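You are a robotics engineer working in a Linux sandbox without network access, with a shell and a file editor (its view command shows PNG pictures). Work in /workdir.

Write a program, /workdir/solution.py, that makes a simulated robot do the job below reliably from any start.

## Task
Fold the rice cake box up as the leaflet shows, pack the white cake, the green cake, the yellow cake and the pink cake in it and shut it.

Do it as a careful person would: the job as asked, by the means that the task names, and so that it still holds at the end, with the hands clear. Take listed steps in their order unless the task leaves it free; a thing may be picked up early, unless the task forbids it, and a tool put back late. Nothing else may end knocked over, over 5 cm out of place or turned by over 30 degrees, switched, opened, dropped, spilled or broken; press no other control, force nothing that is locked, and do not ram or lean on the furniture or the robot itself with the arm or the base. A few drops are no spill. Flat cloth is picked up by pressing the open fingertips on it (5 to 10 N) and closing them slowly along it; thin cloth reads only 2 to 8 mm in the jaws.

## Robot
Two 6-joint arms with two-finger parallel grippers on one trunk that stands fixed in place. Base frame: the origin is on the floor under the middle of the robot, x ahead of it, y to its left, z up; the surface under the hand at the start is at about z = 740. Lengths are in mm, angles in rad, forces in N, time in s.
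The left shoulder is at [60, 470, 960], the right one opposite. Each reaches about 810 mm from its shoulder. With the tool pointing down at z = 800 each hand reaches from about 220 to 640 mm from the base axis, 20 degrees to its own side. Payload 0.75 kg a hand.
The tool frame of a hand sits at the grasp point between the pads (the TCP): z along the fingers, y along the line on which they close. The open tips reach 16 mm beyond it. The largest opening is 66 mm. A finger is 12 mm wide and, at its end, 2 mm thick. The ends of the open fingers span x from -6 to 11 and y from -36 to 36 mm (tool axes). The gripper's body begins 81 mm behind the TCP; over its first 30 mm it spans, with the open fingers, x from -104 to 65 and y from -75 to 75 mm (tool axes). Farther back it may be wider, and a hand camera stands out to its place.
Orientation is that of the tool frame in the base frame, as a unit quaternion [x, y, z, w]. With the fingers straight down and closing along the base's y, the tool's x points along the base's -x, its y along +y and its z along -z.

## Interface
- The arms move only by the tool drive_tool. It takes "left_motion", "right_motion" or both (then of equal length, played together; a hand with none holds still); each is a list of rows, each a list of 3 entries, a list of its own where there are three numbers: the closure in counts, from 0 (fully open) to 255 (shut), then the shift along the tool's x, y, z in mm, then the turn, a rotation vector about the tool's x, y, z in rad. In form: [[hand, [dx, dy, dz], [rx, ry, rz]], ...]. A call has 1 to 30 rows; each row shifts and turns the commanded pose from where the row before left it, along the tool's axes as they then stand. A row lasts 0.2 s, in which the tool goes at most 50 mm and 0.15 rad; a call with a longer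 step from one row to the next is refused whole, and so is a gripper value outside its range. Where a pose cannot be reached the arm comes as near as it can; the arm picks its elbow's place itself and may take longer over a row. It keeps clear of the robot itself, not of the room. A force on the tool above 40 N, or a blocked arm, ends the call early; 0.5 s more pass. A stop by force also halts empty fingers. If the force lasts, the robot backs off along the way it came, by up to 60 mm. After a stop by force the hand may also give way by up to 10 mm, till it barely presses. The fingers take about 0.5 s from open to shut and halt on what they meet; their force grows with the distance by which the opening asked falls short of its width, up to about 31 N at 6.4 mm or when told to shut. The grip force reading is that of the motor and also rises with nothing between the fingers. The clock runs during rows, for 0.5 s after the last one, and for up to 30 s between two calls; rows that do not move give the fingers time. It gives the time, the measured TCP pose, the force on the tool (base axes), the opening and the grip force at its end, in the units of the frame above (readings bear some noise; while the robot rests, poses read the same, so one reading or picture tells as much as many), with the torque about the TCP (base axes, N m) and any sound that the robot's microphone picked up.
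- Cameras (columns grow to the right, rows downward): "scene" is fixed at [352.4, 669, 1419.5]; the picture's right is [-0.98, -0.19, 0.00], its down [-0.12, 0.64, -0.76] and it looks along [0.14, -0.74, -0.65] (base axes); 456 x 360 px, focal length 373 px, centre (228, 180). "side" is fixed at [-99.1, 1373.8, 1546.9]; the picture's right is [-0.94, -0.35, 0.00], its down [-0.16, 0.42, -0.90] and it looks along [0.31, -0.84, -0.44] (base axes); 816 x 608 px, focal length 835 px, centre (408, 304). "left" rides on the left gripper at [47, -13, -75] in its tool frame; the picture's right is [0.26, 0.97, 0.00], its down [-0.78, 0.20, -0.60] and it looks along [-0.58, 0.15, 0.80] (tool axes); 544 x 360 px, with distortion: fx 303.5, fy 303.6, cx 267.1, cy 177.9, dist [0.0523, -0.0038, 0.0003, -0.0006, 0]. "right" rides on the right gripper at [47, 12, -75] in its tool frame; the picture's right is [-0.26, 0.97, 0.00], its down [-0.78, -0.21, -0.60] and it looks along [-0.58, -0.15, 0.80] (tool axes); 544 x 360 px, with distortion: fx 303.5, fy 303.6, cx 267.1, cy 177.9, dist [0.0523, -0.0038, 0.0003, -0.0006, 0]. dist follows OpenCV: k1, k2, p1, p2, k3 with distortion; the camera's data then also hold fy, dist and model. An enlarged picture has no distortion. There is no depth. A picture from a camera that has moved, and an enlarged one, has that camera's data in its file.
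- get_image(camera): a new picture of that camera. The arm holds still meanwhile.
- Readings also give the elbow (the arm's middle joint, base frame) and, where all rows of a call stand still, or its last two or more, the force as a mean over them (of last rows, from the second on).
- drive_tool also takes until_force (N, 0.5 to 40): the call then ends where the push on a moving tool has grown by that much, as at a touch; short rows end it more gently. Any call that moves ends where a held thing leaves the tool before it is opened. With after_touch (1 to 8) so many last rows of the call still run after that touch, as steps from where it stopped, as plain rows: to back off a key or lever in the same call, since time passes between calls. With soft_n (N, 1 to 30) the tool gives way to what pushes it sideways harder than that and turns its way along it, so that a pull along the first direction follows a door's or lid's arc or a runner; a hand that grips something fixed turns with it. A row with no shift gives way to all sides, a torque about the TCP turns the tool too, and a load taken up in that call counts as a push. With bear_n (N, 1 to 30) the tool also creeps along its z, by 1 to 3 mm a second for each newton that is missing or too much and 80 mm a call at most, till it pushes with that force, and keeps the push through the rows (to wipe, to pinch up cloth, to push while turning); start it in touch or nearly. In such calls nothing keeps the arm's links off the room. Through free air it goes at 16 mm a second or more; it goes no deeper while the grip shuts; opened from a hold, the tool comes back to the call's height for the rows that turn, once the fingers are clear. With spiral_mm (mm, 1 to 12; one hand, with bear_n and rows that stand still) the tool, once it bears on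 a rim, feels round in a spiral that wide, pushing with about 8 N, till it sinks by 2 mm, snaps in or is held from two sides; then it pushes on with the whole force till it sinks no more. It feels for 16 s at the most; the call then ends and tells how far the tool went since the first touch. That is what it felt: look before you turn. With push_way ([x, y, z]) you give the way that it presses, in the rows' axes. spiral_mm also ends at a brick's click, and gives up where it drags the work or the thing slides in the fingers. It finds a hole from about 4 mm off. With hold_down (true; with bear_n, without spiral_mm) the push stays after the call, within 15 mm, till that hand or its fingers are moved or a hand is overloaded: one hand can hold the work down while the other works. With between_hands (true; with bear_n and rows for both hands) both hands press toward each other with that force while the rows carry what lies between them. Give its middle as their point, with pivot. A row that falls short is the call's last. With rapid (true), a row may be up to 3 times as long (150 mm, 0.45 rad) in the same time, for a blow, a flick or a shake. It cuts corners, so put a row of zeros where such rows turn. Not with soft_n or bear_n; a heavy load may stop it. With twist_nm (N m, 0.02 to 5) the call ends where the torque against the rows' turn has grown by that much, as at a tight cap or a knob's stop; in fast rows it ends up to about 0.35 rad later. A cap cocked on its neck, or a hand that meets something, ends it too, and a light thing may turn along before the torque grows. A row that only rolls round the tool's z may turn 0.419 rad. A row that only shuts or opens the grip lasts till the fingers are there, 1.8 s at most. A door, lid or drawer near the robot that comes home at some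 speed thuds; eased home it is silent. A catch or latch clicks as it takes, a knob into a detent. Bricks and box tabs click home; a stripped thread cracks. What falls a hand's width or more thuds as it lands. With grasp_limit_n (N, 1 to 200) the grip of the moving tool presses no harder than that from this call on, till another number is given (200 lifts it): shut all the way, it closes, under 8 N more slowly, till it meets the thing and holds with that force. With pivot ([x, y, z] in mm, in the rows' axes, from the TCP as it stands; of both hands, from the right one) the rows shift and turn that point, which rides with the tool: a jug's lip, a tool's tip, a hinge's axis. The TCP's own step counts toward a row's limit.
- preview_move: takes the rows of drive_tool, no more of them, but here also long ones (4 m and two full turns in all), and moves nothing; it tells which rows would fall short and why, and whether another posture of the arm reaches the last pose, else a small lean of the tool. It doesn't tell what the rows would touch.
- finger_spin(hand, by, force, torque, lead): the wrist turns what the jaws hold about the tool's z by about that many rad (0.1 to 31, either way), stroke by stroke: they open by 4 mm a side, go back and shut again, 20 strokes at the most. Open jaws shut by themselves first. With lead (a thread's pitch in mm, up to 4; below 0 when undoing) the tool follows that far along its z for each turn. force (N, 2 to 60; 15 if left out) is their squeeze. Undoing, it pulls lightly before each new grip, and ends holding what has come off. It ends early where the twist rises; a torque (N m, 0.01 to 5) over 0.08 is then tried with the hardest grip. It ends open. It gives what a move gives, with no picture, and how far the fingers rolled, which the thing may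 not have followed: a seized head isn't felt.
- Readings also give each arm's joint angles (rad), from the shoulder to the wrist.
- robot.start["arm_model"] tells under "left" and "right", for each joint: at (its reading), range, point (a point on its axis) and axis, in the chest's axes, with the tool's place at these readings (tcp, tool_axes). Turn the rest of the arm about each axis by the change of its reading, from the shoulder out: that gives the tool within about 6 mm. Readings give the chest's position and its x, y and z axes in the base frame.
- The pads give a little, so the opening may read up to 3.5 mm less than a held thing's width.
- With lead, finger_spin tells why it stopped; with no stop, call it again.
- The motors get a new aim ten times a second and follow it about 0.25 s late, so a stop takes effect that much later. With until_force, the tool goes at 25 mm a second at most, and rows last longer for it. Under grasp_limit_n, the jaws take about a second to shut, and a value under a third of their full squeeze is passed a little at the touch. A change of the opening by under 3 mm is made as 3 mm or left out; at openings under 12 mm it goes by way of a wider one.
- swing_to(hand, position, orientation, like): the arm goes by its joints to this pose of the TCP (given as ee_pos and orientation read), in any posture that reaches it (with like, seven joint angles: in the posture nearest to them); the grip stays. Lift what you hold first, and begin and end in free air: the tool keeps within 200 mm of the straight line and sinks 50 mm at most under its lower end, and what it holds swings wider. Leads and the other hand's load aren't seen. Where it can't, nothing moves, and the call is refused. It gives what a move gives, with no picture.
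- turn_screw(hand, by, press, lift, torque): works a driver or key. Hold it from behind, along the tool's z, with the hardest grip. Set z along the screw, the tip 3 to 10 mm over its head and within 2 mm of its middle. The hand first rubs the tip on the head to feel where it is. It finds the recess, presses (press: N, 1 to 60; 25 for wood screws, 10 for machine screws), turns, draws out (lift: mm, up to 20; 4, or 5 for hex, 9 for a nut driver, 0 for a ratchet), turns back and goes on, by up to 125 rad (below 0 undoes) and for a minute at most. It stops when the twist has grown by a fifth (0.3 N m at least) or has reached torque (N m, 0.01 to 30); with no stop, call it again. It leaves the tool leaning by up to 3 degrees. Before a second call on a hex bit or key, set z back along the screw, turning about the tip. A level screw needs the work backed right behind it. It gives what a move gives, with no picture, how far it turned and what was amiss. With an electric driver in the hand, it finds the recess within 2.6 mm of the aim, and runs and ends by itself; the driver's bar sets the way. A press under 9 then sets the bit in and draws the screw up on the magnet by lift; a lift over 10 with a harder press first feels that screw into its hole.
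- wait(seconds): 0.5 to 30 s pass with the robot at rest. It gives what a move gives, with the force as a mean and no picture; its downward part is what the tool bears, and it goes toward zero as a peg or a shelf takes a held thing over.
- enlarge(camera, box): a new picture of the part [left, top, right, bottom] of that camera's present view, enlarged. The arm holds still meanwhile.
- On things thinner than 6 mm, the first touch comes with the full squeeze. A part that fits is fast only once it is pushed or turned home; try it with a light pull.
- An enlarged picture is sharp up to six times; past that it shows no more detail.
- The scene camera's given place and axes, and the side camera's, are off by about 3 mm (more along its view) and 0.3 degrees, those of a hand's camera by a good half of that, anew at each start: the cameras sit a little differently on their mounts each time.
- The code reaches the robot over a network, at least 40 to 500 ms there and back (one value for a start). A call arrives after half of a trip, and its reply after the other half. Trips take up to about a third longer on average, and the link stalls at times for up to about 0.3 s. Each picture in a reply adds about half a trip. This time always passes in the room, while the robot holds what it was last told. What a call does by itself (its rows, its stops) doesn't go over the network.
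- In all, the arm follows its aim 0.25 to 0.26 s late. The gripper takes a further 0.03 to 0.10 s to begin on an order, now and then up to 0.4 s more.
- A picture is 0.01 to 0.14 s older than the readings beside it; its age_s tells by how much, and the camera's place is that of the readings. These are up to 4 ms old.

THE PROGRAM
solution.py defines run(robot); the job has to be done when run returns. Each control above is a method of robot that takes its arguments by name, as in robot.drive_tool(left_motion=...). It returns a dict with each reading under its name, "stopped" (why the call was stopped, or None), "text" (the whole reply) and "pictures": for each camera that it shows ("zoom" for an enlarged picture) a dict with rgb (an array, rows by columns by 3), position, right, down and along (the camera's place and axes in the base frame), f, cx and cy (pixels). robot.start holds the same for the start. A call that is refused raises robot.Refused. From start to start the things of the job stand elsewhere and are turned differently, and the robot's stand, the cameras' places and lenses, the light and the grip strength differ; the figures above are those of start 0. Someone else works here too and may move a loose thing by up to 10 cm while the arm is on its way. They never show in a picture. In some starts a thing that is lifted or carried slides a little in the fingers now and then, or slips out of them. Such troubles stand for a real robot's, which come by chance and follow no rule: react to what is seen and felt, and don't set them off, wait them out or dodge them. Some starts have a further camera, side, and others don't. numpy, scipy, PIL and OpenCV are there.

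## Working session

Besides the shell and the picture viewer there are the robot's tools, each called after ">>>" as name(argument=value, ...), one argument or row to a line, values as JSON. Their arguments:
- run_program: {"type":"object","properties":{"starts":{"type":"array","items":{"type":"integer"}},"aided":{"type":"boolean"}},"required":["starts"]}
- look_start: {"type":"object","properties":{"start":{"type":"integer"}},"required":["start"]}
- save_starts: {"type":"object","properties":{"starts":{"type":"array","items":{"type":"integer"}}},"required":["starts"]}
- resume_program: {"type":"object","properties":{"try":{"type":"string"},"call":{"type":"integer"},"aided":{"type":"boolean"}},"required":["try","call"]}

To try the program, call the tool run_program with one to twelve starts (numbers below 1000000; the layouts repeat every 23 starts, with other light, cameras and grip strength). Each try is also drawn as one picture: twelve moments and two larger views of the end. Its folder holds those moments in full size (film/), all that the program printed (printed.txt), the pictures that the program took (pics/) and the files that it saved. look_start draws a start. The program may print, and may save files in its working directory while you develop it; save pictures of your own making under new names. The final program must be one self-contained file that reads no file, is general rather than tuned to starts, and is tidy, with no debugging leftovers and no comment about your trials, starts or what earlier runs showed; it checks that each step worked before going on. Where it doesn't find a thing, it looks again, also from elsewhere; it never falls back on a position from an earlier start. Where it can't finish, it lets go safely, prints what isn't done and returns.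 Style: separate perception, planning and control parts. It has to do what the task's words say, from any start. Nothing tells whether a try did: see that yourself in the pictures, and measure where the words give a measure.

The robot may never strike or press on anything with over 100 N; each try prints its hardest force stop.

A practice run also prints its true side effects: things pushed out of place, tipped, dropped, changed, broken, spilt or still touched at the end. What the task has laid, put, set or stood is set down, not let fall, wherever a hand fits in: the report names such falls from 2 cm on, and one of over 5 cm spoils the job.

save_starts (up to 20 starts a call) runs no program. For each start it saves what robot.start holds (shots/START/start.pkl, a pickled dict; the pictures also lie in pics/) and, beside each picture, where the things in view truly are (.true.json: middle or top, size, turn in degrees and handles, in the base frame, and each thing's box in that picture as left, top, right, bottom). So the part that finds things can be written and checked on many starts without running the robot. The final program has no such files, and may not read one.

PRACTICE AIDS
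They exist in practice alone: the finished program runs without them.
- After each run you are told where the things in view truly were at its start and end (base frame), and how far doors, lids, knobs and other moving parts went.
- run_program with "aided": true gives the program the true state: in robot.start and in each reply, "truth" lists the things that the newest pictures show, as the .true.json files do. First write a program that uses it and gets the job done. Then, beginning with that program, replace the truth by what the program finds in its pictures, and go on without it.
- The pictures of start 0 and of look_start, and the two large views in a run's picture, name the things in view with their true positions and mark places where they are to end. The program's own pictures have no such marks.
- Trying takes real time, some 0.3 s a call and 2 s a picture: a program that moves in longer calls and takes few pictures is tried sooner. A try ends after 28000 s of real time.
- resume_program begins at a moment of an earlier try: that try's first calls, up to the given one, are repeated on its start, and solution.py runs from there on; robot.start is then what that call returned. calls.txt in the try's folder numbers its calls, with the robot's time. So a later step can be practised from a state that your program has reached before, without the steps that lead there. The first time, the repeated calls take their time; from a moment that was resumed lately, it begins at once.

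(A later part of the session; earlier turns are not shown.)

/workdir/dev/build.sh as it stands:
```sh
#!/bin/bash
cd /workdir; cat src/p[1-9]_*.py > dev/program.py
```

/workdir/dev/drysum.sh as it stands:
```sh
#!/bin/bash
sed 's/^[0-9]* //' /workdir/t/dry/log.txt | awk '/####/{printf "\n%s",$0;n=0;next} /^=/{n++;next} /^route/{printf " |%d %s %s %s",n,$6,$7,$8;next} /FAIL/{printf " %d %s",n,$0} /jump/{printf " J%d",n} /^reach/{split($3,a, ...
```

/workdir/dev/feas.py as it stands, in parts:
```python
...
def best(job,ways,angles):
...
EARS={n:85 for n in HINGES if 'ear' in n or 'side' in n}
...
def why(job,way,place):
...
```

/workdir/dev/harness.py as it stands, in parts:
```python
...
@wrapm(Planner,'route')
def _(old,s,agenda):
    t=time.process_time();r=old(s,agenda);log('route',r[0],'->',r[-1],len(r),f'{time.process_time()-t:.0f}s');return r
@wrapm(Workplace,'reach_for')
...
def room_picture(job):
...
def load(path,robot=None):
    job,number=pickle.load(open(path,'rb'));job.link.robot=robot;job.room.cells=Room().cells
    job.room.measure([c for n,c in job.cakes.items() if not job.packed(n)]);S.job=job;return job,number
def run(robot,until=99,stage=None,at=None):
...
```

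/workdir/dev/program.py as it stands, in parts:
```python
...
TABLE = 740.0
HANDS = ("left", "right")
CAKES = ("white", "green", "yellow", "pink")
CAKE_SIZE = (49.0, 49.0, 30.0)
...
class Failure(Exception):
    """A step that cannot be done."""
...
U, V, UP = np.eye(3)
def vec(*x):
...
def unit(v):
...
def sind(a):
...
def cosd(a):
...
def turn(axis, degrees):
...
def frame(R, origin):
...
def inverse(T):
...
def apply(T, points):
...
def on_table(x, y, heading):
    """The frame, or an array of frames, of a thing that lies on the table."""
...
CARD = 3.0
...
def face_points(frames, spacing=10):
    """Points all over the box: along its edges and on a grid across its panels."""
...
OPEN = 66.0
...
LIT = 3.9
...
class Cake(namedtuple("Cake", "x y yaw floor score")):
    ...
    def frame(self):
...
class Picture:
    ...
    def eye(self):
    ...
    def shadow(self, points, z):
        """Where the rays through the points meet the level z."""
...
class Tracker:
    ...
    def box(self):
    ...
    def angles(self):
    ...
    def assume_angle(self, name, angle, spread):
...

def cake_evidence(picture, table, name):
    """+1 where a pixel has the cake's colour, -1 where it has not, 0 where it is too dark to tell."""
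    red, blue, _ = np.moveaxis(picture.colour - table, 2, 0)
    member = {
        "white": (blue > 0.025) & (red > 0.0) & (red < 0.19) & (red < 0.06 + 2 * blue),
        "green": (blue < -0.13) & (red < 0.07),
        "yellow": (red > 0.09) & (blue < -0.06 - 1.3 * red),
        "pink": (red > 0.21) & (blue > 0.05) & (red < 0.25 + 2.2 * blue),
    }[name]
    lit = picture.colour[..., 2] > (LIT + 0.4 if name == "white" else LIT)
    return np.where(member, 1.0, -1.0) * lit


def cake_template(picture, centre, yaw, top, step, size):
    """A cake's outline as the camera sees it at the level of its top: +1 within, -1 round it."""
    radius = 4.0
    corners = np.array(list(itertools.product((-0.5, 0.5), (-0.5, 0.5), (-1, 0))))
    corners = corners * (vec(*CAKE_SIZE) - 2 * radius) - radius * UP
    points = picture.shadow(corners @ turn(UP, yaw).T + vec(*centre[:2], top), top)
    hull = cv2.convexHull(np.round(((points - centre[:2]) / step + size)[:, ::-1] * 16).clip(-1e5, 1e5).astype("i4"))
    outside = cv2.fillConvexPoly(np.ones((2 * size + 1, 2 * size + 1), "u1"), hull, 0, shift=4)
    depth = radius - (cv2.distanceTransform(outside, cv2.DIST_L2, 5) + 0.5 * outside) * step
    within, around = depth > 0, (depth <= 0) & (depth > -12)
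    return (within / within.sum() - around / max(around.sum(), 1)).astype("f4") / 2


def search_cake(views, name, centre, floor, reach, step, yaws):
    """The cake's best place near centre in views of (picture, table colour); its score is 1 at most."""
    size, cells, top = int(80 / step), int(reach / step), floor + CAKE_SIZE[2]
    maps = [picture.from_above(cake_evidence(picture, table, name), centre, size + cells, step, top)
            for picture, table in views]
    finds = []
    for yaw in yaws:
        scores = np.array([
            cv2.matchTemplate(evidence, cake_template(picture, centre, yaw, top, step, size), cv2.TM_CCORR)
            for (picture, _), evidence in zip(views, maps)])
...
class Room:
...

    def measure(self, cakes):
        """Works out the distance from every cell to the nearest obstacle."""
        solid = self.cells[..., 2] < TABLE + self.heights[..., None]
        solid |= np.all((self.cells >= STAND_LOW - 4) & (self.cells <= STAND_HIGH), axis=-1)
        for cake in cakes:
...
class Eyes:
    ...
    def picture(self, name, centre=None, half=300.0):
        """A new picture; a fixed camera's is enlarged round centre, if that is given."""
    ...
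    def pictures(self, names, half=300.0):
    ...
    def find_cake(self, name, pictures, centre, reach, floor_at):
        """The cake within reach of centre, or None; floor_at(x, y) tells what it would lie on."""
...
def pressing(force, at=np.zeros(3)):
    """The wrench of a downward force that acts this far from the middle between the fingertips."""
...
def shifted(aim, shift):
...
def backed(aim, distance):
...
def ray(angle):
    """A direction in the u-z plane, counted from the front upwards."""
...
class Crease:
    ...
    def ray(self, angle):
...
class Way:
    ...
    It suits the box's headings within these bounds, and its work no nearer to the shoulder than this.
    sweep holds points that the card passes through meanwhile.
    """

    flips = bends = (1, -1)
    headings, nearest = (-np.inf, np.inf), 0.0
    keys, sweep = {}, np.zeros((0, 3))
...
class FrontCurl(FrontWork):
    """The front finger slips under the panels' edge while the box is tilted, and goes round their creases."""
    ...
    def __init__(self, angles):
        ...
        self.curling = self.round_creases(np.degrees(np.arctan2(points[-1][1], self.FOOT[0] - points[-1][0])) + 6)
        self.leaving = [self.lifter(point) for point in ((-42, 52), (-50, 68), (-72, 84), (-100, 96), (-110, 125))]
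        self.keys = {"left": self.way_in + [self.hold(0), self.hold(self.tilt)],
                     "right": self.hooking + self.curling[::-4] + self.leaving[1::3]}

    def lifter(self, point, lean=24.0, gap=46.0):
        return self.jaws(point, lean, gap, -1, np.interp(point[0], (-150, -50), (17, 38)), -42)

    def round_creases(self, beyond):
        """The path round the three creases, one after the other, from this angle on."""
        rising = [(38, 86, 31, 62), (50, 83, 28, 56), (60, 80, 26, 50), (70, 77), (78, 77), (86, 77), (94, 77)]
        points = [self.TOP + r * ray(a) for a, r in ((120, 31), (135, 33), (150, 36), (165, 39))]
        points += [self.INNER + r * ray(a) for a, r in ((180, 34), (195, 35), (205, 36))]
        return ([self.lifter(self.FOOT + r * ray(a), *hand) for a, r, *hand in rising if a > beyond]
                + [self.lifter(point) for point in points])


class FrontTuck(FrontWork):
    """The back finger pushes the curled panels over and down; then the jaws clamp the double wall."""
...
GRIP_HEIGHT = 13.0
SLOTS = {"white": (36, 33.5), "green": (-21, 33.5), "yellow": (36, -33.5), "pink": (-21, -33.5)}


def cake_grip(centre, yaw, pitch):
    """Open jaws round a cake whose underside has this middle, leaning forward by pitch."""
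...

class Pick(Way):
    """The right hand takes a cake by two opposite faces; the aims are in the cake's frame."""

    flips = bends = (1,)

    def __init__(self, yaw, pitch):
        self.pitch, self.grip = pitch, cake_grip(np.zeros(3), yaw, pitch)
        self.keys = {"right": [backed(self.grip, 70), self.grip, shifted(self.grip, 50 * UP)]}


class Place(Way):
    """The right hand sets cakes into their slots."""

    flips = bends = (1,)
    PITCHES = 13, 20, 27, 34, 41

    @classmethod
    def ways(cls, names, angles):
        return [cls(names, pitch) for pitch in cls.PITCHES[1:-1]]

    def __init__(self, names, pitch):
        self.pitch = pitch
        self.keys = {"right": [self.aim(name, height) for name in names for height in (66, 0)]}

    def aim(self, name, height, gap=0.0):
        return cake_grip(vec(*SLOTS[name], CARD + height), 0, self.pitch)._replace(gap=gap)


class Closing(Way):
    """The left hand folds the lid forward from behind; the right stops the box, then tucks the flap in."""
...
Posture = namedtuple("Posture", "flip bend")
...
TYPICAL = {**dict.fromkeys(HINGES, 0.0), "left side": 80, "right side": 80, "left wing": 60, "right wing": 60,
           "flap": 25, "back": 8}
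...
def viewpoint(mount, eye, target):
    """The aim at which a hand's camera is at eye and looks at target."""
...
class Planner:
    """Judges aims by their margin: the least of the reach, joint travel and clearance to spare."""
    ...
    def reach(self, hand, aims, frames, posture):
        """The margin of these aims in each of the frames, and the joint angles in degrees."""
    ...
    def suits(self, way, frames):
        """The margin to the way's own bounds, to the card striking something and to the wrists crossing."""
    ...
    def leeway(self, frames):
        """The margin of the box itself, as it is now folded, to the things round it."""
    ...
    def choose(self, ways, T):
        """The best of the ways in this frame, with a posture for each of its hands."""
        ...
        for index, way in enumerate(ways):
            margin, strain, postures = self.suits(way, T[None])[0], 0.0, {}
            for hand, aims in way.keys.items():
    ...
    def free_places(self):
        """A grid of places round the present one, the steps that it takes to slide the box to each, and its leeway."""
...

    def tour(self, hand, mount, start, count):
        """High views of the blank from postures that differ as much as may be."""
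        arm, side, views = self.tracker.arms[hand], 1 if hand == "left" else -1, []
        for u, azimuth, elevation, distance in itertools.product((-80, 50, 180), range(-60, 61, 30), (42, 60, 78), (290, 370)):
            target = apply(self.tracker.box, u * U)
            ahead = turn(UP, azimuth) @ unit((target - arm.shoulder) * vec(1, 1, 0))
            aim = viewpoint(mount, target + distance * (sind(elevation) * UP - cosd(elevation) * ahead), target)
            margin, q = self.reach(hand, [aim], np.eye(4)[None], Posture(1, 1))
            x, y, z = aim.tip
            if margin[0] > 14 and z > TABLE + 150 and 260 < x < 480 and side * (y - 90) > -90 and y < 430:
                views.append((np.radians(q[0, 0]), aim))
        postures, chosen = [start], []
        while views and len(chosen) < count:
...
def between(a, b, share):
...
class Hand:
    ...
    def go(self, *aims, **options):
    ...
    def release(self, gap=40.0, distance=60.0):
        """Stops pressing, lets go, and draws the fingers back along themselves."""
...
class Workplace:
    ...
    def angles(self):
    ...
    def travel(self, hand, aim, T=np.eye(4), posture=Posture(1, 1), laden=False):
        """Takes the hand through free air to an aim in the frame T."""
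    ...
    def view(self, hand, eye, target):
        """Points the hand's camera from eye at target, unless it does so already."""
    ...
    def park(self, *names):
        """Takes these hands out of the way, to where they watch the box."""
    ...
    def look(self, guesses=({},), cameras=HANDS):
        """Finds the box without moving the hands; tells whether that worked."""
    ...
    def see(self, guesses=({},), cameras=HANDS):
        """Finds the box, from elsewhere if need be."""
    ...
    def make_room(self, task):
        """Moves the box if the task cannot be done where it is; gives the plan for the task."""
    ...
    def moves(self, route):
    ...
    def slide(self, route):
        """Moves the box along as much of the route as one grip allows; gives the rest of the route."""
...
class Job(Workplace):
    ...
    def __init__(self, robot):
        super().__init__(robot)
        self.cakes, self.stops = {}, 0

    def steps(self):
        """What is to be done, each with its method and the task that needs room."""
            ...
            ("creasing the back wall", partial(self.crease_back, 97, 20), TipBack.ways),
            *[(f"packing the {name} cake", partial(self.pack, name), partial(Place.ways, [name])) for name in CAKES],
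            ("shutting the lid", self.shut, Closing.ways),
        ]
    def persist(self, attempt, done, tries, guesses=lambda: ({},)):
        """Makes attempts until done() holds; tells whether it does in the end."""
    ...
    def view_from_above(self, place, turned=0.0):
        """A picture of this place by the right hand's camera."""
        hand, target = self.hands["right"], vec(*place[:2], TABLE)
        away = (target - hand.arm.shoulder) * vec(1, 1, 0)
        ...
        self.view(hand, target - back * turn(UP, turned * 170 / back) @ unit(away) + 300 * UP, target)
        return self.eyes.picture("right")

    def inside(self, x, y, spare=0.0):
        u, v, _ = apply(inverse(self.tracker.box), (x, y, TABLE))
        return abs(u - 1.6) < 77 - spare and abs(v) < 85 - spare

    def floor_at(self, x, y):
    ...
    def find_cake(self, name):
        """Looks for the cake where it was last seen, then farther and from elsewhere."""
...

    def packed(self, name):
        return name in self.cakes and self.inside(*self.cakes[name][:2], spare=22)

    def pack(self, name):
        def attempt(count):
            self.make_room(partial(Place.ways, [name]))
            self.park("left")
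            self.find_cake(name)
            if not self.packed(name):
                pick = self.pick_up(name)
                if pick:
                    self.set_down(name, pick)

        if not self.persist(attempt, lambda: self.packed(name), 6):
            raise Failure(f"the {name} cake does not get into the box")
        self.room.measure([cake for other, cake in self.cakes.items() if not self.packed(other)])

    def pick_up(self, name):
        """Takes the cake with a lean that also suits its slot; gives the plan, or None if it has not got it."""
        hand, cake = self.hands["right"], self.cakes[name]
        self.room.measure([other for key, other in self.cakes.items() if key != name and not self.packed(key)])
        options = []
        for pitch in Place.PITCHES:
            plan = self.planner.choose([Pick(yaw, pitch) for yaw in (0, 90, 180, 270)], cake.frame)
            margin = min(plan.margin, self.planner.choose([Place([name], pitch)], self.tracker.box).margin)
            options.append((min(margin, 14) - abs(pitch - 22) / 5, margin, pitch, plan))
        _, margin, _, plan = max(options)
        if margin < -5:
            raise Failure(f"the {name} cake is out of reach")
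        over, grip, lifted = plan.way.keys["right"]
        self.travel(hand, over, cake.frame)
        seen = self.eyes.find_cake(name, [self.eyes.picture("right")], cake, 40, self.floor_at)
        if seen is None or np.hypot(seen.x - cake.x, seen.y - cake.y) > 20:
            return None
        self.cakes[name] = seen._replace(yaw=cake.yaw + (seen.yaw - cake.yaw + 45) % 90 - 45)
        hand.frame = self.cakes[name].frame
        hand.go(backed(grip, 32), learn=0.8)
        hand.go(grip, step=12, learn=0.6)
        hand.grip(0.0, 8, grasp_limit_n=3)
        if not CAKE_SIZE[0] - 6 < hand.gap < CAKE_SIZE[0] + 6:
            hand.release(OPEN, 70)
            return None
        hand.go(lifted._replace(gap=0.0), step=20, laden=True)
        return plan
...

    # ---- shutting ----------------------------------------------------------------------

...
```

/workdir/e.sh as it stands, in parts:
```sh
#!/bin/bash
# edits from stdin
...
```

View /tmp/m.png

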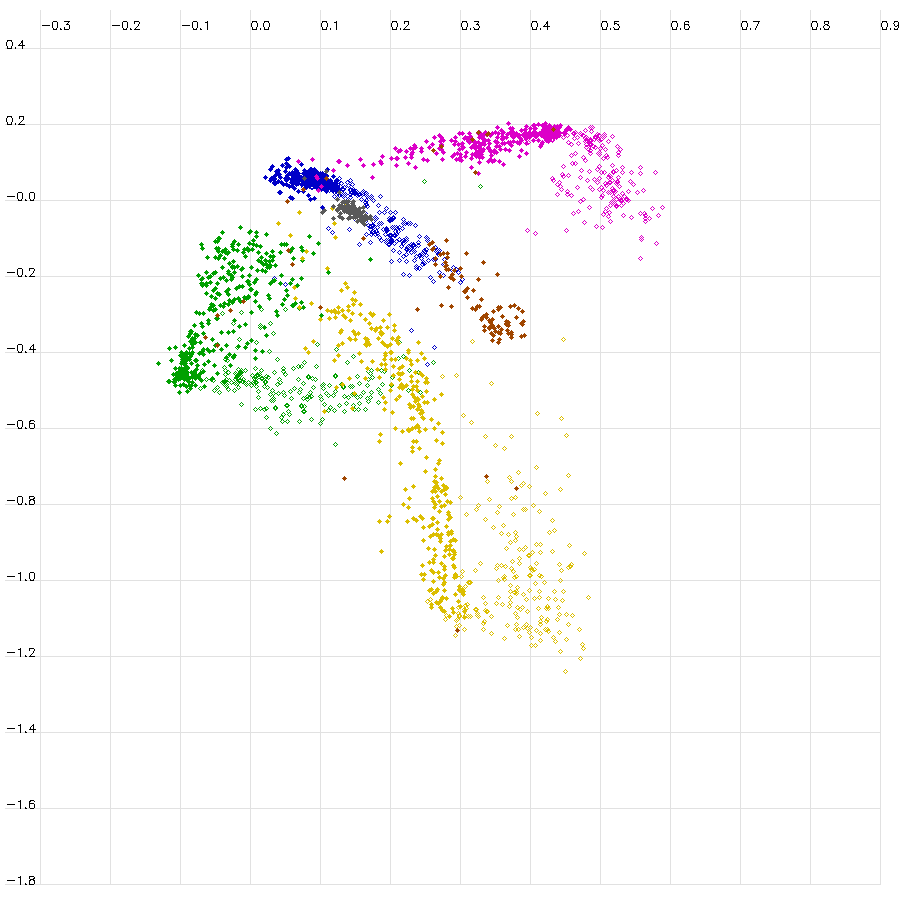

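```bash
cd /workdir; ./e.sh <<'E'
between(p2,"def cake_evidence(","def search_cake(",'''def cake_evidence(picture, table, name):
    """+1 where a pixel has the colour of the cake's top, -1 where it has not, 0 where it is too dark to tell."""
    red, blue, _ = np.moveaxis(picture.colour - table, 2, 0)
    member = {
        "white": (blue > 0.02) & (red > 0.0) & (red < 0.17) & (red < 0.06 + 2 * blue),
        "green": (blue < -0.075) & (red < 0.07),
        "yellow": (red > 0.075) & (blue < -0.04 - 1.3 * red),
        "pink": (red > 0.18) & (blue > 0.05) & (red < 0.25 + 2.2 * blue),
    }[name]
    lit = picture.colour[..., 2] > (LIT + 0.4 if name == "white" else LIT)
    return np.where(member, 1.0, -1.0) * lit


def cake_template(picture, centre, yaw, top, step, size):
    """A cake as the camera sees it at the level of its top: +1 on the top, -1 round the whole cake.

    The flower and the sides, which take on the colour of what lies about, count for nothing.
    """
    radius, flower = 4.0, 12.0

    def depth_within(levels):
        corners = np.array(list(itertools.product((-0.5, 0.5), (-0.5, 0.5), levels)))
        corners = corners * (vec(*CAKE_SIZE) - 2 * radius) - radius / 2 * UP
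        points = picture.shadow(corners @ turn(UP, yaw).T + vec(*centre[:2], top), top)
        hull = cv2.convexHull(np.round(((points - centre[:2]) / step + size)[:, ::-1] * 16).clip(-1e5, 1e5).astype("i4"))
        outside = cv2.fillConvexPoly(np.ones((2 * size + 1, 2 * size + 1), "u1"), hull, 0, shift=4)
        return radius - (cv2.distanceTransform(outside, cv2.DIST_L2, 5) + 0.5 * outside) * step

    from_middle = np.hypot(*(np.indices((2 * size + 1, 2 * size + 1)) - size)) * step
    within, depth = (depth_within([0]) > 0) & (from_middle > flower), depth_within([-1.2, 0])
    around = (depth <= 0) & (depth > -10)
    return (within / max(within.sum(), 1) - around / max(around.sum(), 1)).astype("f4") / 2


''')
sub(p2,'''    def measure(self, cakes):
        """Works out the distance from every cell to the nearest obstacle."""
        solid = self.cells[..., 2] < TABLE + self.heights[..., None]
''','''    def measure(self, cakes, points=np.zeros((0, 3))):
        """Works out the distance from every cell to the nearest obstacle, these cakes and points included."""
        solid = self.cells[..., 2] < TABLE + self.heights[..., None]
        solid[tuple(np.clip(np.round((points - self.CORNER) / self.CELL), 0, vec(*self.SHAPE) - 1).astype(int).T)] = True
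''')
sub(p3,'''    sweep holds points that the card passes through meanwhile.
''','''    sweep holds points that the card passes through meanwhile. Of two ways, that of less effort is liked.
''')
sub(p3,"    headings, nearest = (-np.inf, np.inf), 0.0","    headings, nearest, effort = (-np.inf, np.inf), 0.0, 0.0")
sub(p3,"            margin, strain, postures = self.suits(way, T[None])[0], 0.0, {}","            margin, strain, postures = self.suits(way, T[None])[0], way.effort, {}")
sub(p3,'''SLOTS = {"white": (36, 33.5), "green": (-21, 33.5), "yellow": (36, -33.5), "pink": (-21, -33.5)}
''','''SLOTS = np.array([(38, 34.5), (-24, 34.5), (38, -34.5), (-24, -34.5)])


def nearest_slot(place):
    return int(np.linalg.norm(SLOTS - place, axis=1).argmin())


def free_slot(taken):
    """The next slot that is empty, moved away from any of the cakes at these places that crowds it."""
    slot = np.delete(SLOTS, [nearest_slot(place) for place in taken], axis=0)[0]
    for place in taken:
        apart, wanted = slot - place, SLOTS[0] - SLOTS[3]
        axis = int(np.argmax(np.abs(apart) / wanted))
        slot[axis] += np.sign(apart[axis]) * max(0, wanted[axis] - 2 - abs(apart[axis]))
    return np.clip(slot, (-33, -45), (45, 45))
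''')
between(p3,"class Pick(Way):","class Closing(Way):",'''class Pick(Way):
    """The right hand takes a cake by two opposite faces; the aims are in the cake's frame."""

    flips = bends = (1,)
    PITCHES = 6, 13, 20, 27, 34, 41

    def __init__(self, yaw, pitch):
        self.pitch, self.grip = pitch, cake_grip(np.zeros(3), yaw, pitch)
        self.keys = {"right": [backed(self.grip, 70), self.grip, shifted(self.grip, 50 * UP)]}


class Place(Way):
    """The right hand sets cakes into their slots, leaning no more than the front wall allows."""

    flips = bends = (1,)

    @classmethod
    def ways(cls, slots, pitches, angles):
        return [cls(slots, pitch) for pitch in pitches]

    def __init__(self, slots, pitch):
        self.slots, self.pitch, self.effort = slots, min(pitch, 33), abs(pitch - 20) / 4
        self.keys = {"right": [self.aim(height, slot) for slot in range(len(slots)) for height in (66, 0)]}

    def aim(self, height, slot=0):
        return cake_grip(vec(*self.slots[slot], CARD + height), 0, self.pitch)._replace(gap=0.0)


''')
sub(p5,"        self.cakes, self.stops = {}, 0","        self.cakes, self.packed, self.stops = {}, {}, 0")
sub(p5,'''            *[(f"packing the {name} cake", partial(self.pack, name), partial(Place.ways, [name])) for name in CAKES],
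''','''            *[(f"packing the {name} cake", partial(self.pack, name), partial(Place.ways, [slot], [27]))
              for name, slot in zip(CAKES, SLOTS)],
''')
sub(p5,'''    def inside(self, x, y, spare=0.0):
        u, v, _ = apply(inverse(self.tracker.box), (x, y, TABLE))
        return abs(u - 1.6) < 77 - spare and abs(v) < 85 - spare
''','''    def in_box_frame(self, x, y):
        return apply(inverse(self.tracker.box), (x, y, TABLE))[:2]

    def inside(self, x, y):
        return np.all(np.abs(self.in_box_frame(x, y)) < (75, 80))
''')
between(p5,"    def packed(self, name):","    # ---- shutting",'''    def pack(self, name):
        def attempt(count):
            self.park("left")
            self.see()
            self.find_cake(name)
            if self.note_packed(name, 12 + 3 * count):
                return
            picks = self.picks(name)
            if not picks:
                if not self.note_packed(name, np.inf):
                    raise Failure(f"the {name} cake is out of reach")
                return
            slot = free_slot(list(self.packed.values()))
            plan = self.make_room(partial(Place.ways, [slot], [pick.pitch for pick in picks]))
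            self.park("left")
            if self.pick_up(name, picks[plan.index]):
                self.set_down(name, picks[plan.index], plan.way)
                self.note_packed(name, 12)

        if not self.persist(attempt, lambda: name in self.packed, 7):
            raise Failure(f"the {name} cake does not get into the box")
        self.room.measure(self.loose_cakes())

    def loose_cakes(self, but=None):
        return [cake for name, cake in self.cakes.items() if name != but and name not in self.packed]

    def note_packed(self, name, astray):
        """Counts the cake as packed if it lies in the box, no farther than this from an empty slot."""
        place = self.in_box_frame(*self.cakes[name][:2])
        slot, taken = nearest_slot(place), map(nearest_slot, self.packed.values())
        near = np.abs(place - SLOTS[slot]).max() < astray and (slot not in taken or np.isinf(astray))
        if near and self.inside(*self.cakes[name][:2]):
            self.packed[name] = place
        return name in self.packed

    def picks(self, name):
        """The good ways to take the cake, one for each lean of the hand."""
        others = [Cake(*apply(self.tracker.box, (*place, 0))[:2], 0, TABLE, 1) for place in self.packed.values()]
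        self.room.measure(self.loose_cakes(but=name) + others, face_points(self.tracker.frames))
        plans = [self.planner.choose([Pick(yaw, pitch) for yaw in (0, 90, 180, 270)], self.cakes[name].frame)
                 for pitch in Pick.PITCHES]
        self.room.measure(self.loose_cakes())
        needed = np.clip(max(plan.margin for plan in plans) - 2, -7, Planner.ENOUGH)
        return [plan.way for plan in plans if plan.margin >= needed]

    def pick_up(self, name, way):
        """Takes the cake after a close look at it; tells whether the hand has got it."""
        hand, cake = self.hands["right"], self.cakes[name]
        over, grip, lifted = way.keys["right"]
        self.travel(hand, over, cake.frame)
        seen = self.eyes.find_cake(name, [self.eyes.picture("right")], cake, 40, self.floor_at)
        if seen is None or np.hypot(seen.x - cake.x, seen.y - cake.y) > 20:
            return False
        self.cakes[name] = seen._replace(yaw=cake.yaw + (seen.yaw - cake.yaw + 45) % 90 - 45)
        hand.frame = self.cakes[name].frame
        hand.go(backed(grip, 32), learn=0.8)
        hand.go(grip, step=12, learn=0.6)
        hand.grip(0.0, 8, grasp_limit_n=3)
        if not CAKE_SIZE[0] - 6 < hand.gap < CAKE_SIZE[0] + 6:
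            hand.release(OPEN, 70)
            return False
        hand.go(lifted._replace(gap=0.0), step=20, laden=True)
        return True

    def set_down(self, name, pick, way):
        """Sets the held cake into its slot, or back where it was if the slot is no longer within reach."""
        hand, home = self.hands["right"], self.cakes[name].frame
        for _ in range(3):
            self.travel(hand, way.aim(66), self.tracker.box, laden=True)
            if not self.look() or self.planner.choose([way], self.tracker.box).margin < -5:
                break
            hand.frame = self.tracker.box
            if np.linalg.norm(hand.aim.tip - way.aim(66).tip) < 12:
                hand.go(way.aim(52), way.aim(40), step=15, learn=0.8, laden=True)
                hand.go(way.aim(12), step=10, learn=0.6, laden=True)
                self.lower(way.aim(1))
                self.look()
                slot = apply(self.tracker.box, (*way.slots[0], 0))
                self.cakes[name] = self.eyes.find_cake(name, self.eyes.pictures(HANDS), slot, 40, self.floor_at) \\
                    or self.cakes[name]
                return
        self.travel(hand, pick.keys["right"][2]._replace(gap=0.0), home, laden=True)
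        self.lower(pick.grip._replace(gap=0.0))

    def lower(self, aim):
        hand = self.hands["right"]
        hand.go(aim, step=5, laden=True)
        hand.grip(hand.gap + 7)
        hand.go(backed(hand.aim, 20), backed(hand.aim, 85), step=15, learn=0.6)

''')
E
sed -i 's/job.room.measure(\[c for n,c in job.cakes.items() if not job.packed(n)\])/job.__dict__.setdefault("packed",{});job.room.measure(job.loose_cakes())/' dev/harness.py
cd dev; python3 dryrun.py 071_start0 054_start1 071_start25 054_start7 071_start32 054_start10 071_start35 071_start39 071_start41; ./drysum.sh
```

```text
edited

##### 071_start0 [314 110 -23] |5 [384 236 12] |11 [383 110 49] |13 [369 39 79] |22 [355 53 67]
##### 054_start1 [380 185 8] |4 [380 227 8] |11 [408 157 20] |13 [380 59 81] |14 [338 143 39] |15 [366 45 81] |22 [366 73 62]
##### 071_start25 [323 237 1] |1 [379 195 1] |11 [407 181 31] |12 [351 153 37] |13 [393 167 73] |14 [421 209 55] |15 [364 265 55] |16 [336 195 67] |18 [308 139 79] |20 [322 125 25] m20:Sl7 m20:Sl3 |22 [392 181 49] m22:Sl3
##### 054_start7 [323 154 20] J1 |2 [393 238 20] |11 [407 154 20] |13 [337 126 62] |14 [337 168 38] |15 [337 238 44] |17 [323 98 80] |22 [350 112 68]
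##### 071_start32 [270 149 -17] |1 [326 135 -17] |5 [368 219 6] |11 [410 135 42] |11 [410 134 42] m11:Fr4 |12 [396 120 36] |13 [382 50 84] m14:St7 J20 J20 J20 J20 J20 J20 |22 [368 51 78] |22 [368 50 78] 22 FAIL there is no place within reach to work on the box
##### 054_start10 [404 295 25] |11 [404 155 19] |13 [390 183 73] |14 [404 225 55] |15 [362 267 55] |17 [320 113 67] |18 [320 85 55] J19 J19 J19 J19 |22 [390 169 49]
##### 071_start35 [448 267 74] |5 [448 365 32] |11 [378 210 32] |11 [378 210 32] 11 FAIL there is no place within reach to work on the box
##### 071_start39 [371 297 12] |1 [385 241 12] |11 [413 199 18] |12 [343 157 43] |13 [413 213 78] |14 [413 255 60] |15 [301 17 84] |22 [329 143 72]
##### 071_start41 [313 279 -13] |1 [369 447 -13] |4 [439 363 34] |11 [383 223 28] |11 [383 223 28] 11 FAIL there is no place within reach to work on the box
```

```bash
cd /workdir/dev; python3 - <<'E'
from feas import *
for a in ('071_start35','071_start41'):
    job,_=load(glob.glob(f'/workdir/runs/{a}/stage01*')[0])
    for n,x in EARS.items(): job.tracker.assume_angle(n,x,1)
    way=FrontCurl(TYPICAL);print(a)
    for h in (25,30,35,40,45,50,55):
        p=np.array([(x,y,h) for x in range(340,440,3) for y in range(120,420,5)],float);f=on_table(*p.T)
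        lw=job.planner.leeway(f);su=job.planner.suits(way,f);m=np.minimum(lw,su);ok=np.flatnonzero(m>=6)
        if not len(ok): print(h,'none',m.max().round());continue
        r=job.planner.reach('right',way.keys['right'],f[ok],Posture(1,1))[0];i=ok[r.argmax()]
        print(h,p[i],r.max().round(),[int(job.planner.reach('right',[k],f[[i]],Posture(1,1))[0][0]) for k in way.keys['right']])
E
grep -n "jump" /workdir/t/dry/log.txt | cut -c1-120 | sed -n 1,14p
```

```text
071_start35
25 [394. 270.  25.] -62.0 [22, 20, 17, -62, -48, -21, 22, -49, -2]
30 [400. 240.  30.] -37.0 [22, 22, 22, -37, -27, 20, 22, -28, 22]
35 [391. 210.  35.] -20.0 [22, 19, 18, -20, 4, 22, 22, 3, 22]
40 [388. 225.  40.] -45.0 [22, 22, 21, -45, -28, 22, 22, -29, 22]
45 [382. 235.  45.] -81.0 [22, 22, 22, -81, -64, 6, 22, -65, 22]
50 [376. 240.  50.] -111.0 [22, 22, 22, -110, -93, -21, 22, -94, 21]
55 [367. 245.  55.] -138.0 [22, 22, 22, -138, -121, -36, 22, -122, 2]
071_start41
25 [394. 300.  25.] -114.0 [22, 20, 10, -114, -100, -63, -21, -101, -57]
30 [394. 215.  30.] -8.0 [22, 22, 22, -8, 12, 22, 22, 11, 22]
35 [394. 230.  35.] -37.0 [22, 22, 22, -36, -27, 22, 22, -27, 22]
40 [388. 235.  40.] -61.0 [22, 22, 22, -61, -44, 16, 22, -45, 22]
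45 [382. 245.  45.] -97.0 [22, 22, 22, -97, -80, -20, 22, -81, 22]
50 [376. 250.  50.] -127.0 [22, 22, 22, -126, -109, -30, 22, -110, 5]
55 [367. 255.  55.] -154.0 [22, 22, 22, -154, -137, -53, 22, -138, -13]
298:47 !! jump left [-38 6.8 118 38 106 41] [-23.8 -11.7 147 79 83 33]
477:391 !! jump right [37 -48 159 -20.0 1.0 -171] [38 -47 160 62 0.1 107]
478:391 !! jump right [38 -47 160 62 0.1 107] [37 -46 161 -155 2.9 -36]
479:393 !! jump right [37 -46 161 -150 7.5 -32] [37 -47 160 -81 6.3 -101]
480:393 !! jump right [37 -47 160 -81 6.3 -101] [37 -48 159 -14.6 7.6 -167]
481:393 !! jump right [37 -48 159 -14.6 7.6 -167] [37 -47 160 -81 6.3 -101]
482:393 !! jump right [37 -47 160 -81 6.3 -101] [37 -46 161 -150 7.5 -32]
579:376 !! jump right [49 -4.3 124 150 9.8 6.0] [49 -6.7 122 124 5.8 33]
580:376 !! jump right [48 -8.2 124 127 3.8 33] [48 -6.1 127 162 7.8 -1.4]
581:377 !! jump right [48 -6.1 127 162 7.7 -1.2] [48 -8.2 124 126 3.7 34]
582:377 !! jump right [48 -6.9 122 125 5.8 32] [48 -4.5 124 150 9.8 4.8]
```

```bash
cd /workdir; ./e.sh <<'E'
sub(p3,"np.interp(point[0], (-150, -50), (17, 38)), -42)","np.interp(point[0], (-150, -50), (17, 38)), -65)")
between(p3,"        rising = [(38, 86, 31, 62)","class FrontTuck(",'''        rising = [(38, 86, 31, 62), (50, 83, 28, 56), (60, 80, 26, 50), (70, 77), (78, 77), (86, 77), (94, 77)]
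        over = [(120, 31, 0), (135, 33, 1), (150, 36, 2), (165, 38, 4), (178, 38, 6)]
        return ([self.lifter(self.FOOT + r * ray(a), *hand) for a, r, *hand in rising if a > beyond]
                + [self.lifter(self.TOP + r * ray(a))._replace(load=pressing(press)) for a, r, press in over])


''')
sub(p3,"((-42, 52), (-50, 68), (-72, 84), (-100, 96), (-110, 125))","((-48, 64), (-58, 76), (-76, 86), (-100, 96), (-110, 125))")
sub(p3,"self.curling[::-4] + self.leaving[1::3]","self.curling[::-4] + self.leaving[4:]")
sub(p3,'''    def tour(self, hand, mount, start, count):
        """High views of the blank from postures that differ as much as may be."""
        arm, side, views = self.tracker.arms[hand], 1 if hand == "left" else -1, []
        for u, azimuth, elevation, distance in itertools.product((-80, 50, 180), range(-60, 61, 30), (42, 60, 78), (290, 370)):
            target = apply(self.tracker.box, u * U)
            ahead = turn(UP, azimuth) @ unit((target - arm.shoulder) * vec(1, 1, 0))
            aim = viewpoint(mount, target + distance * (sind(elevation) * UP - cosd(elevation) * ahead), target)
            margin, q = self.reach(hand, [aim], np.eye(4)[None], Posture(1, 1))
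            x, y, z = aim.tip
            if margin[0] > 14 and z > TABLE + 150 and 260 < x < 480 and side * (y - 90) > -90 and y < 430:
                views.append((np.radians(q[0, 0]), aim))
''','''    def view(self, hand, mount, target, azimuth, elevation, distance):
        """The aim that shows the target to the hand's camera from there, its margin and its joint angles."""
        ahead = turn(UP, azimuth) @ unit((target - self.tracker.arms[hand].shoulder) * vec(1, 1, 0))
        aim = viewpoint(mount, target + distance * (sind(elevation) * UP - cosd(elevation) * ahead), target)
        margin, q = self.reach(hand, [aim], np.eye(4)[None], Posture(1, 1))
        return aim, margin[0], np.radians(q[0, 0])

    def view_from_above(self, hand, mount, target, azimuth):
        """The aim for a steep view of the target, from as near to this side as the arm allows."""
        options = []
        for aside, elevation in itertools.product(range(-30, 31, 15), range(35, 86, 10)):
            aim, margin, _ = self.view(hand, mount, target, azimuth + aside, elevation, 290 / sind(elevation))
            options.append((min(margin, 18) - abs(aside) / 6 - abs(elevation - 65) / 5, aim))
        return max(options, key=lambda option: option[0])[1]

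    def tour(self, hand, mount, start, count):
        """High views of the blank from postures that differ as much as may be."""
        side, views = 1 if hand == "left" else -1, []
        for u, *where in itertools.product((-80, 50, 180), range(-60, 61, 30), (42, 60, 78), (290, 370)):
            aim, margin, q = self.view(hand, mount, apply(self.tracker.box, u * U), *where)
            x, y, z = aim.tip
            if margin > 14 and z > TABLE + 150 and 260 < x < 480 and side * (y - 90) > -90 and y < 430:
                views.append((q, aim))
''')
between(p5,'''        hand, target = self.hands["right"], vec(*place[:2], TABLE)''','''        return self.eyes.picture("right")''','''        aim = self.planner.view_from_above("right", self.eyes.mounts["right"], vec(*place[:2], TABLE), turned)
        self.travel(self.hands["right"], aim)
''')
E
cd dev; python3 dryrun.py 071_start25 071_start32 054_start10 071_start35 071_start41; ./drysum.sh; grep -n "jump" /workdir/t/dry/log.txt | cut -c1-120 | sed -n 1,8p
```

```text
edited

##### 071_start25 [323 237 1] |1 [379 195 1] |11 [407 195 31] |12 [351 153 37] |13 [393 167 73] |14 [421 209 55] |15 [364 265 55] |16 [336 195 67] |18 [308 139 79] |20 [322 125 25] m20:Sl7 m20:Sl3 |22 [392 181 49] m22:Sl3
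##### 071_start32 [270 149 -17] |1 [326 135 -17] |5 [368 219 6] |11 [382 149 48] |12 [368 134 42] |13 [382 50 84] m14:St7 |22 [368 51 78] |22 [368 51 78] 22 FAIL there is no place within reach to work on the box
##### 054_start10 [404 295 25] |11 [404 155 19] |13 [390 183 73] |14 [404 225 55] |15 [362 267 55] |17 [320 113 67] |18 [320 85 55] |22 [390 169 49]
##### 071_start35 [448 267 74] |5 [448 365 32] |11 [392 210 32] m11:Fr7 |12 [350 182 32] m12:Fr7 m12:Fr7 m12:Fr7 m12:Fr7 m12:Fr7 |13 [392 182 74] |14 [420 224 56] |15 [364 280 50] |17 [322 224 74] |18 [294 154 80] |19 [322 168 80] |20 [308 140 20] m20:Sl4 20 FAIL the box is out of reach
##### 071_start41 [313 279 -13] |1 [369 447 -13] |4 [439 363 34] |11 [383 223 34] |11 [383 223 34] 11 FAIL there is no place within reach to work on the box
```

```bash
cd /workdir; ./e.sh <<'E'
between(p3,'''    @classmethod
    def ways(cls, slots, pitches, angles):''','''        self.keys = {"right": [self.aim(height, slot)''','''    @classmethod
    def ways(cls, slot, picks, angles):
        """The ways that lean about as much as one of these picks, so that the cake comes down nearly level."""
        ways = [cls(slot, pitch, min(picks, key=lambda pick: abs(pick.pitch - pitch))) for pitch in (13, 20, 27, 33)]
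        return [way for way in ways if abs(way.pitch - way.pick.pitch) <= 14]

    def __init__(self, slot, pitch, pick):
        self.slot, self.pitch, self.pick = slot, pitch, pick
        self.effort = abs(pitch - 20) / 4 + abs(pitch - pick.pitch) / 2
''')
between(p3,'''        self.keys = {"right": [self.aim(height, slot)''',"class Closing(Way):",'''        self.keys = {"right": [self.aim(66), self.aim(0)]}

    def aim(self, height):
        return cake_grip(vec(*self.slot, CARD + height), 0, self.pitch)._replace(gap=0.0)


''')
sub(p3,'''    """The right hand sets cakes into their slots, leaning no more than the front wall allows."""''','''    """The right hand sets a cake into its slot, leaning no more than the front wall allows."""''')
sub(p5,"partial(Place.ways, [slot], [27]))","partial(Place.ways, slot, [Pick(0, 13)]))")
sub(p5,'''            plan = self.make_room(partial(Place.ways, [slot], [pick.pitch for pick in picks]))
            self.park("left")
            if self.pick_up(name, picks[plan.index]):
                self.set_down(name, picks[plan.index], plan.way)
''','''            way = self.make_room(partial(Place.ways, slot, picks)).way
            self.park("left")
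            if self.pick_up(name, way.pick):
                self.set_down(name, way)
''')
sub(p5,"    def set_down(self, name, pick, way):","    def set_down(self, name, way):")
sub(p5,"(*way.slots[0], 0)","(*way.slot, 0)")
sub(p5,'''pick.keys["right"][2]._replace(gap=0.0), home, laden=True)
        self.lower(pick.grip''','''way.pick.keys["right"][2]._replace(gap=0.0), home, laden=True)
        self.lower(way.pick.grip''')
sub(p3,'''    def free_places(self):''','''    def free_places(self, fineness):''')
sub(p3,"        places = here + self.GRID * (","        places = here + self.GRID / fineness * (")
sub(p3,"    def route(self, agenda):","    def route(self, agenda, fineness):")
sub(p3,"self.free_places()","self.free_places(fineness)")
sub(p3,"score, open_to = -0.6 * steps[tuple(cells.T)], np","score, open_to = -0.6 / fineness * steps[tuple(cells.T)], np")
between(p5,"        for needed in Planner.ENOUGH * vec(1, 0.7","    def moves(self, route):",'''        for needed, fineness in ((Planner.ENOUGH, 1), (4.5, 2.5), (3, 1), (1.5, 2.5), (0, 2.5)):
            ways = task(self.angles)
            plan = self.planner.choose(ways, self.tracker.box)
            if min(plan.margin, *self.planner.leeway(self.tracker.box[None])) >= needed:
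                return plan
            route = self.planner.route([ways] + [later(TYPICAL) for later in self.agenda], fineness)
            while len(route) > 1:
                route = self.slide(route)
        plan = self.planner.choose(task(self.angles), self.tracker.box)
        if plan.margin < -5:
            raise Failure("there is no place within reach to work on the box")
        return plan

''')
E
sed -i 's/^def _(old,s,agenda):/def _(old,s,*agenda):/; s/r=old(s,agenda)/r=old(s,*agenda)/' dev/harness.py
cd dev; cat >> dryrun.py <<'E'
        pickle.dump((job.tracker,job.room.heights),open(f'/tmp/end_{a}.pkl','wb'))
E
python3 dryrun.py 071_start25 071_start32 071_start35 071_start41; ./drysum.sh
python3 - <<'E'
from feas import *
a='071_start32';job,_=load(glob.glob(f'/workdir/runs/{a}/stage01*')[0]);job.tracker=job.planner.tracker=pickle.load(open(f'/tmp/end_{a}.pkl','rb'))[0];job.room.measure([])
w=Closing.ways(job.angles);print(best(job,w,{}),{k:round(v) for k,v in job.angles.items()});room_picture(job);cv2.imwrite('/tmp/m.png',cv2.imread('room.png'))
why(job,w[0],(368,51,72));why(job,w[0],(368,80,66))
E
```

```text
edited

##### 071_start25 [323 237 1] |1 [379 195 1] |11 [407 195 31] |12 [351 153 37] |13 [393 167 73] |14 [421 209 55] |15 [364 265 55] |16 [336 195 67] |18 [308 139 79] |20 [322 125 25] m20:Sl7 m20:Sl3 |22 [392 181 49] m22:Sl3
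##### 071_start32 [270 149 -17] |1 [326 135 -17] |5 [368 219 6] |11 [382 149 48] |12 [368 134 42] |13 [382 50 84] m14:St7 |22 [368 51 78] |22 [351 51 76] m22:Cl5
##### 071_start35 [448 267 74] |5 [448 365 32] |11 [392 210 32] m11:Fr7 |12 [350 182 32] m12:Fr7 m12:Fr7 m12:Fr7 m12:Fr7 m12:Fr7 |13 [392 182 74] |14 [420 224 56] |15 [364 280 50] |17 [322 224 74] |18 [294 154 80] |19 [322 168 80] |20 [308 140 20] m20:Sl4 20 FAIL the box is out of reach
##### 071_start41 [313 279 -13] |1 [369 447 -13] |4 [439 363 34] |11 [383 223 34] |11 [394 212 29] |12 [338 183 35] m12:Fr5 |12 [324 183 41] |13 [422 253 77] |14 [450 267 65] |15 [380 267 59] |17 [338 225 77] |18 [296 155 83] |20 [296 141 5] m20:Sl-2 20 FAIL the box is out of reach

17 [380, 130, 54] n10=140 {'front': 90, 'top': 80, 'inner': 99, 'back': 88, 'lid': 93, 'flap': 88, 'left side': 90, 'left front ear': 90, 'left back ear': 80, 'left wing': 93, 'right side': 90, 'right front ear': 90, 'right back ear': 80, 'right wing': 93}
  leeway [6.] suits [12.] sweep []
   left [13, 21, 22, 22, 22, 22]
   spare [223, 212, 264, 270, 251, 263]
   right [19, 7, 22, 15, 22]
   spare [283, 254, 255, 223, 290]
  leeway [29.] suits [24.] sweep []
   left [22, 21, 22, 22, 22, 22]
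   spare [237, 227, 245, 256, 252, 242]
   right [-7, -14, 1, -8, 5]
   spare [269, 239, 240, 206, 277]
```

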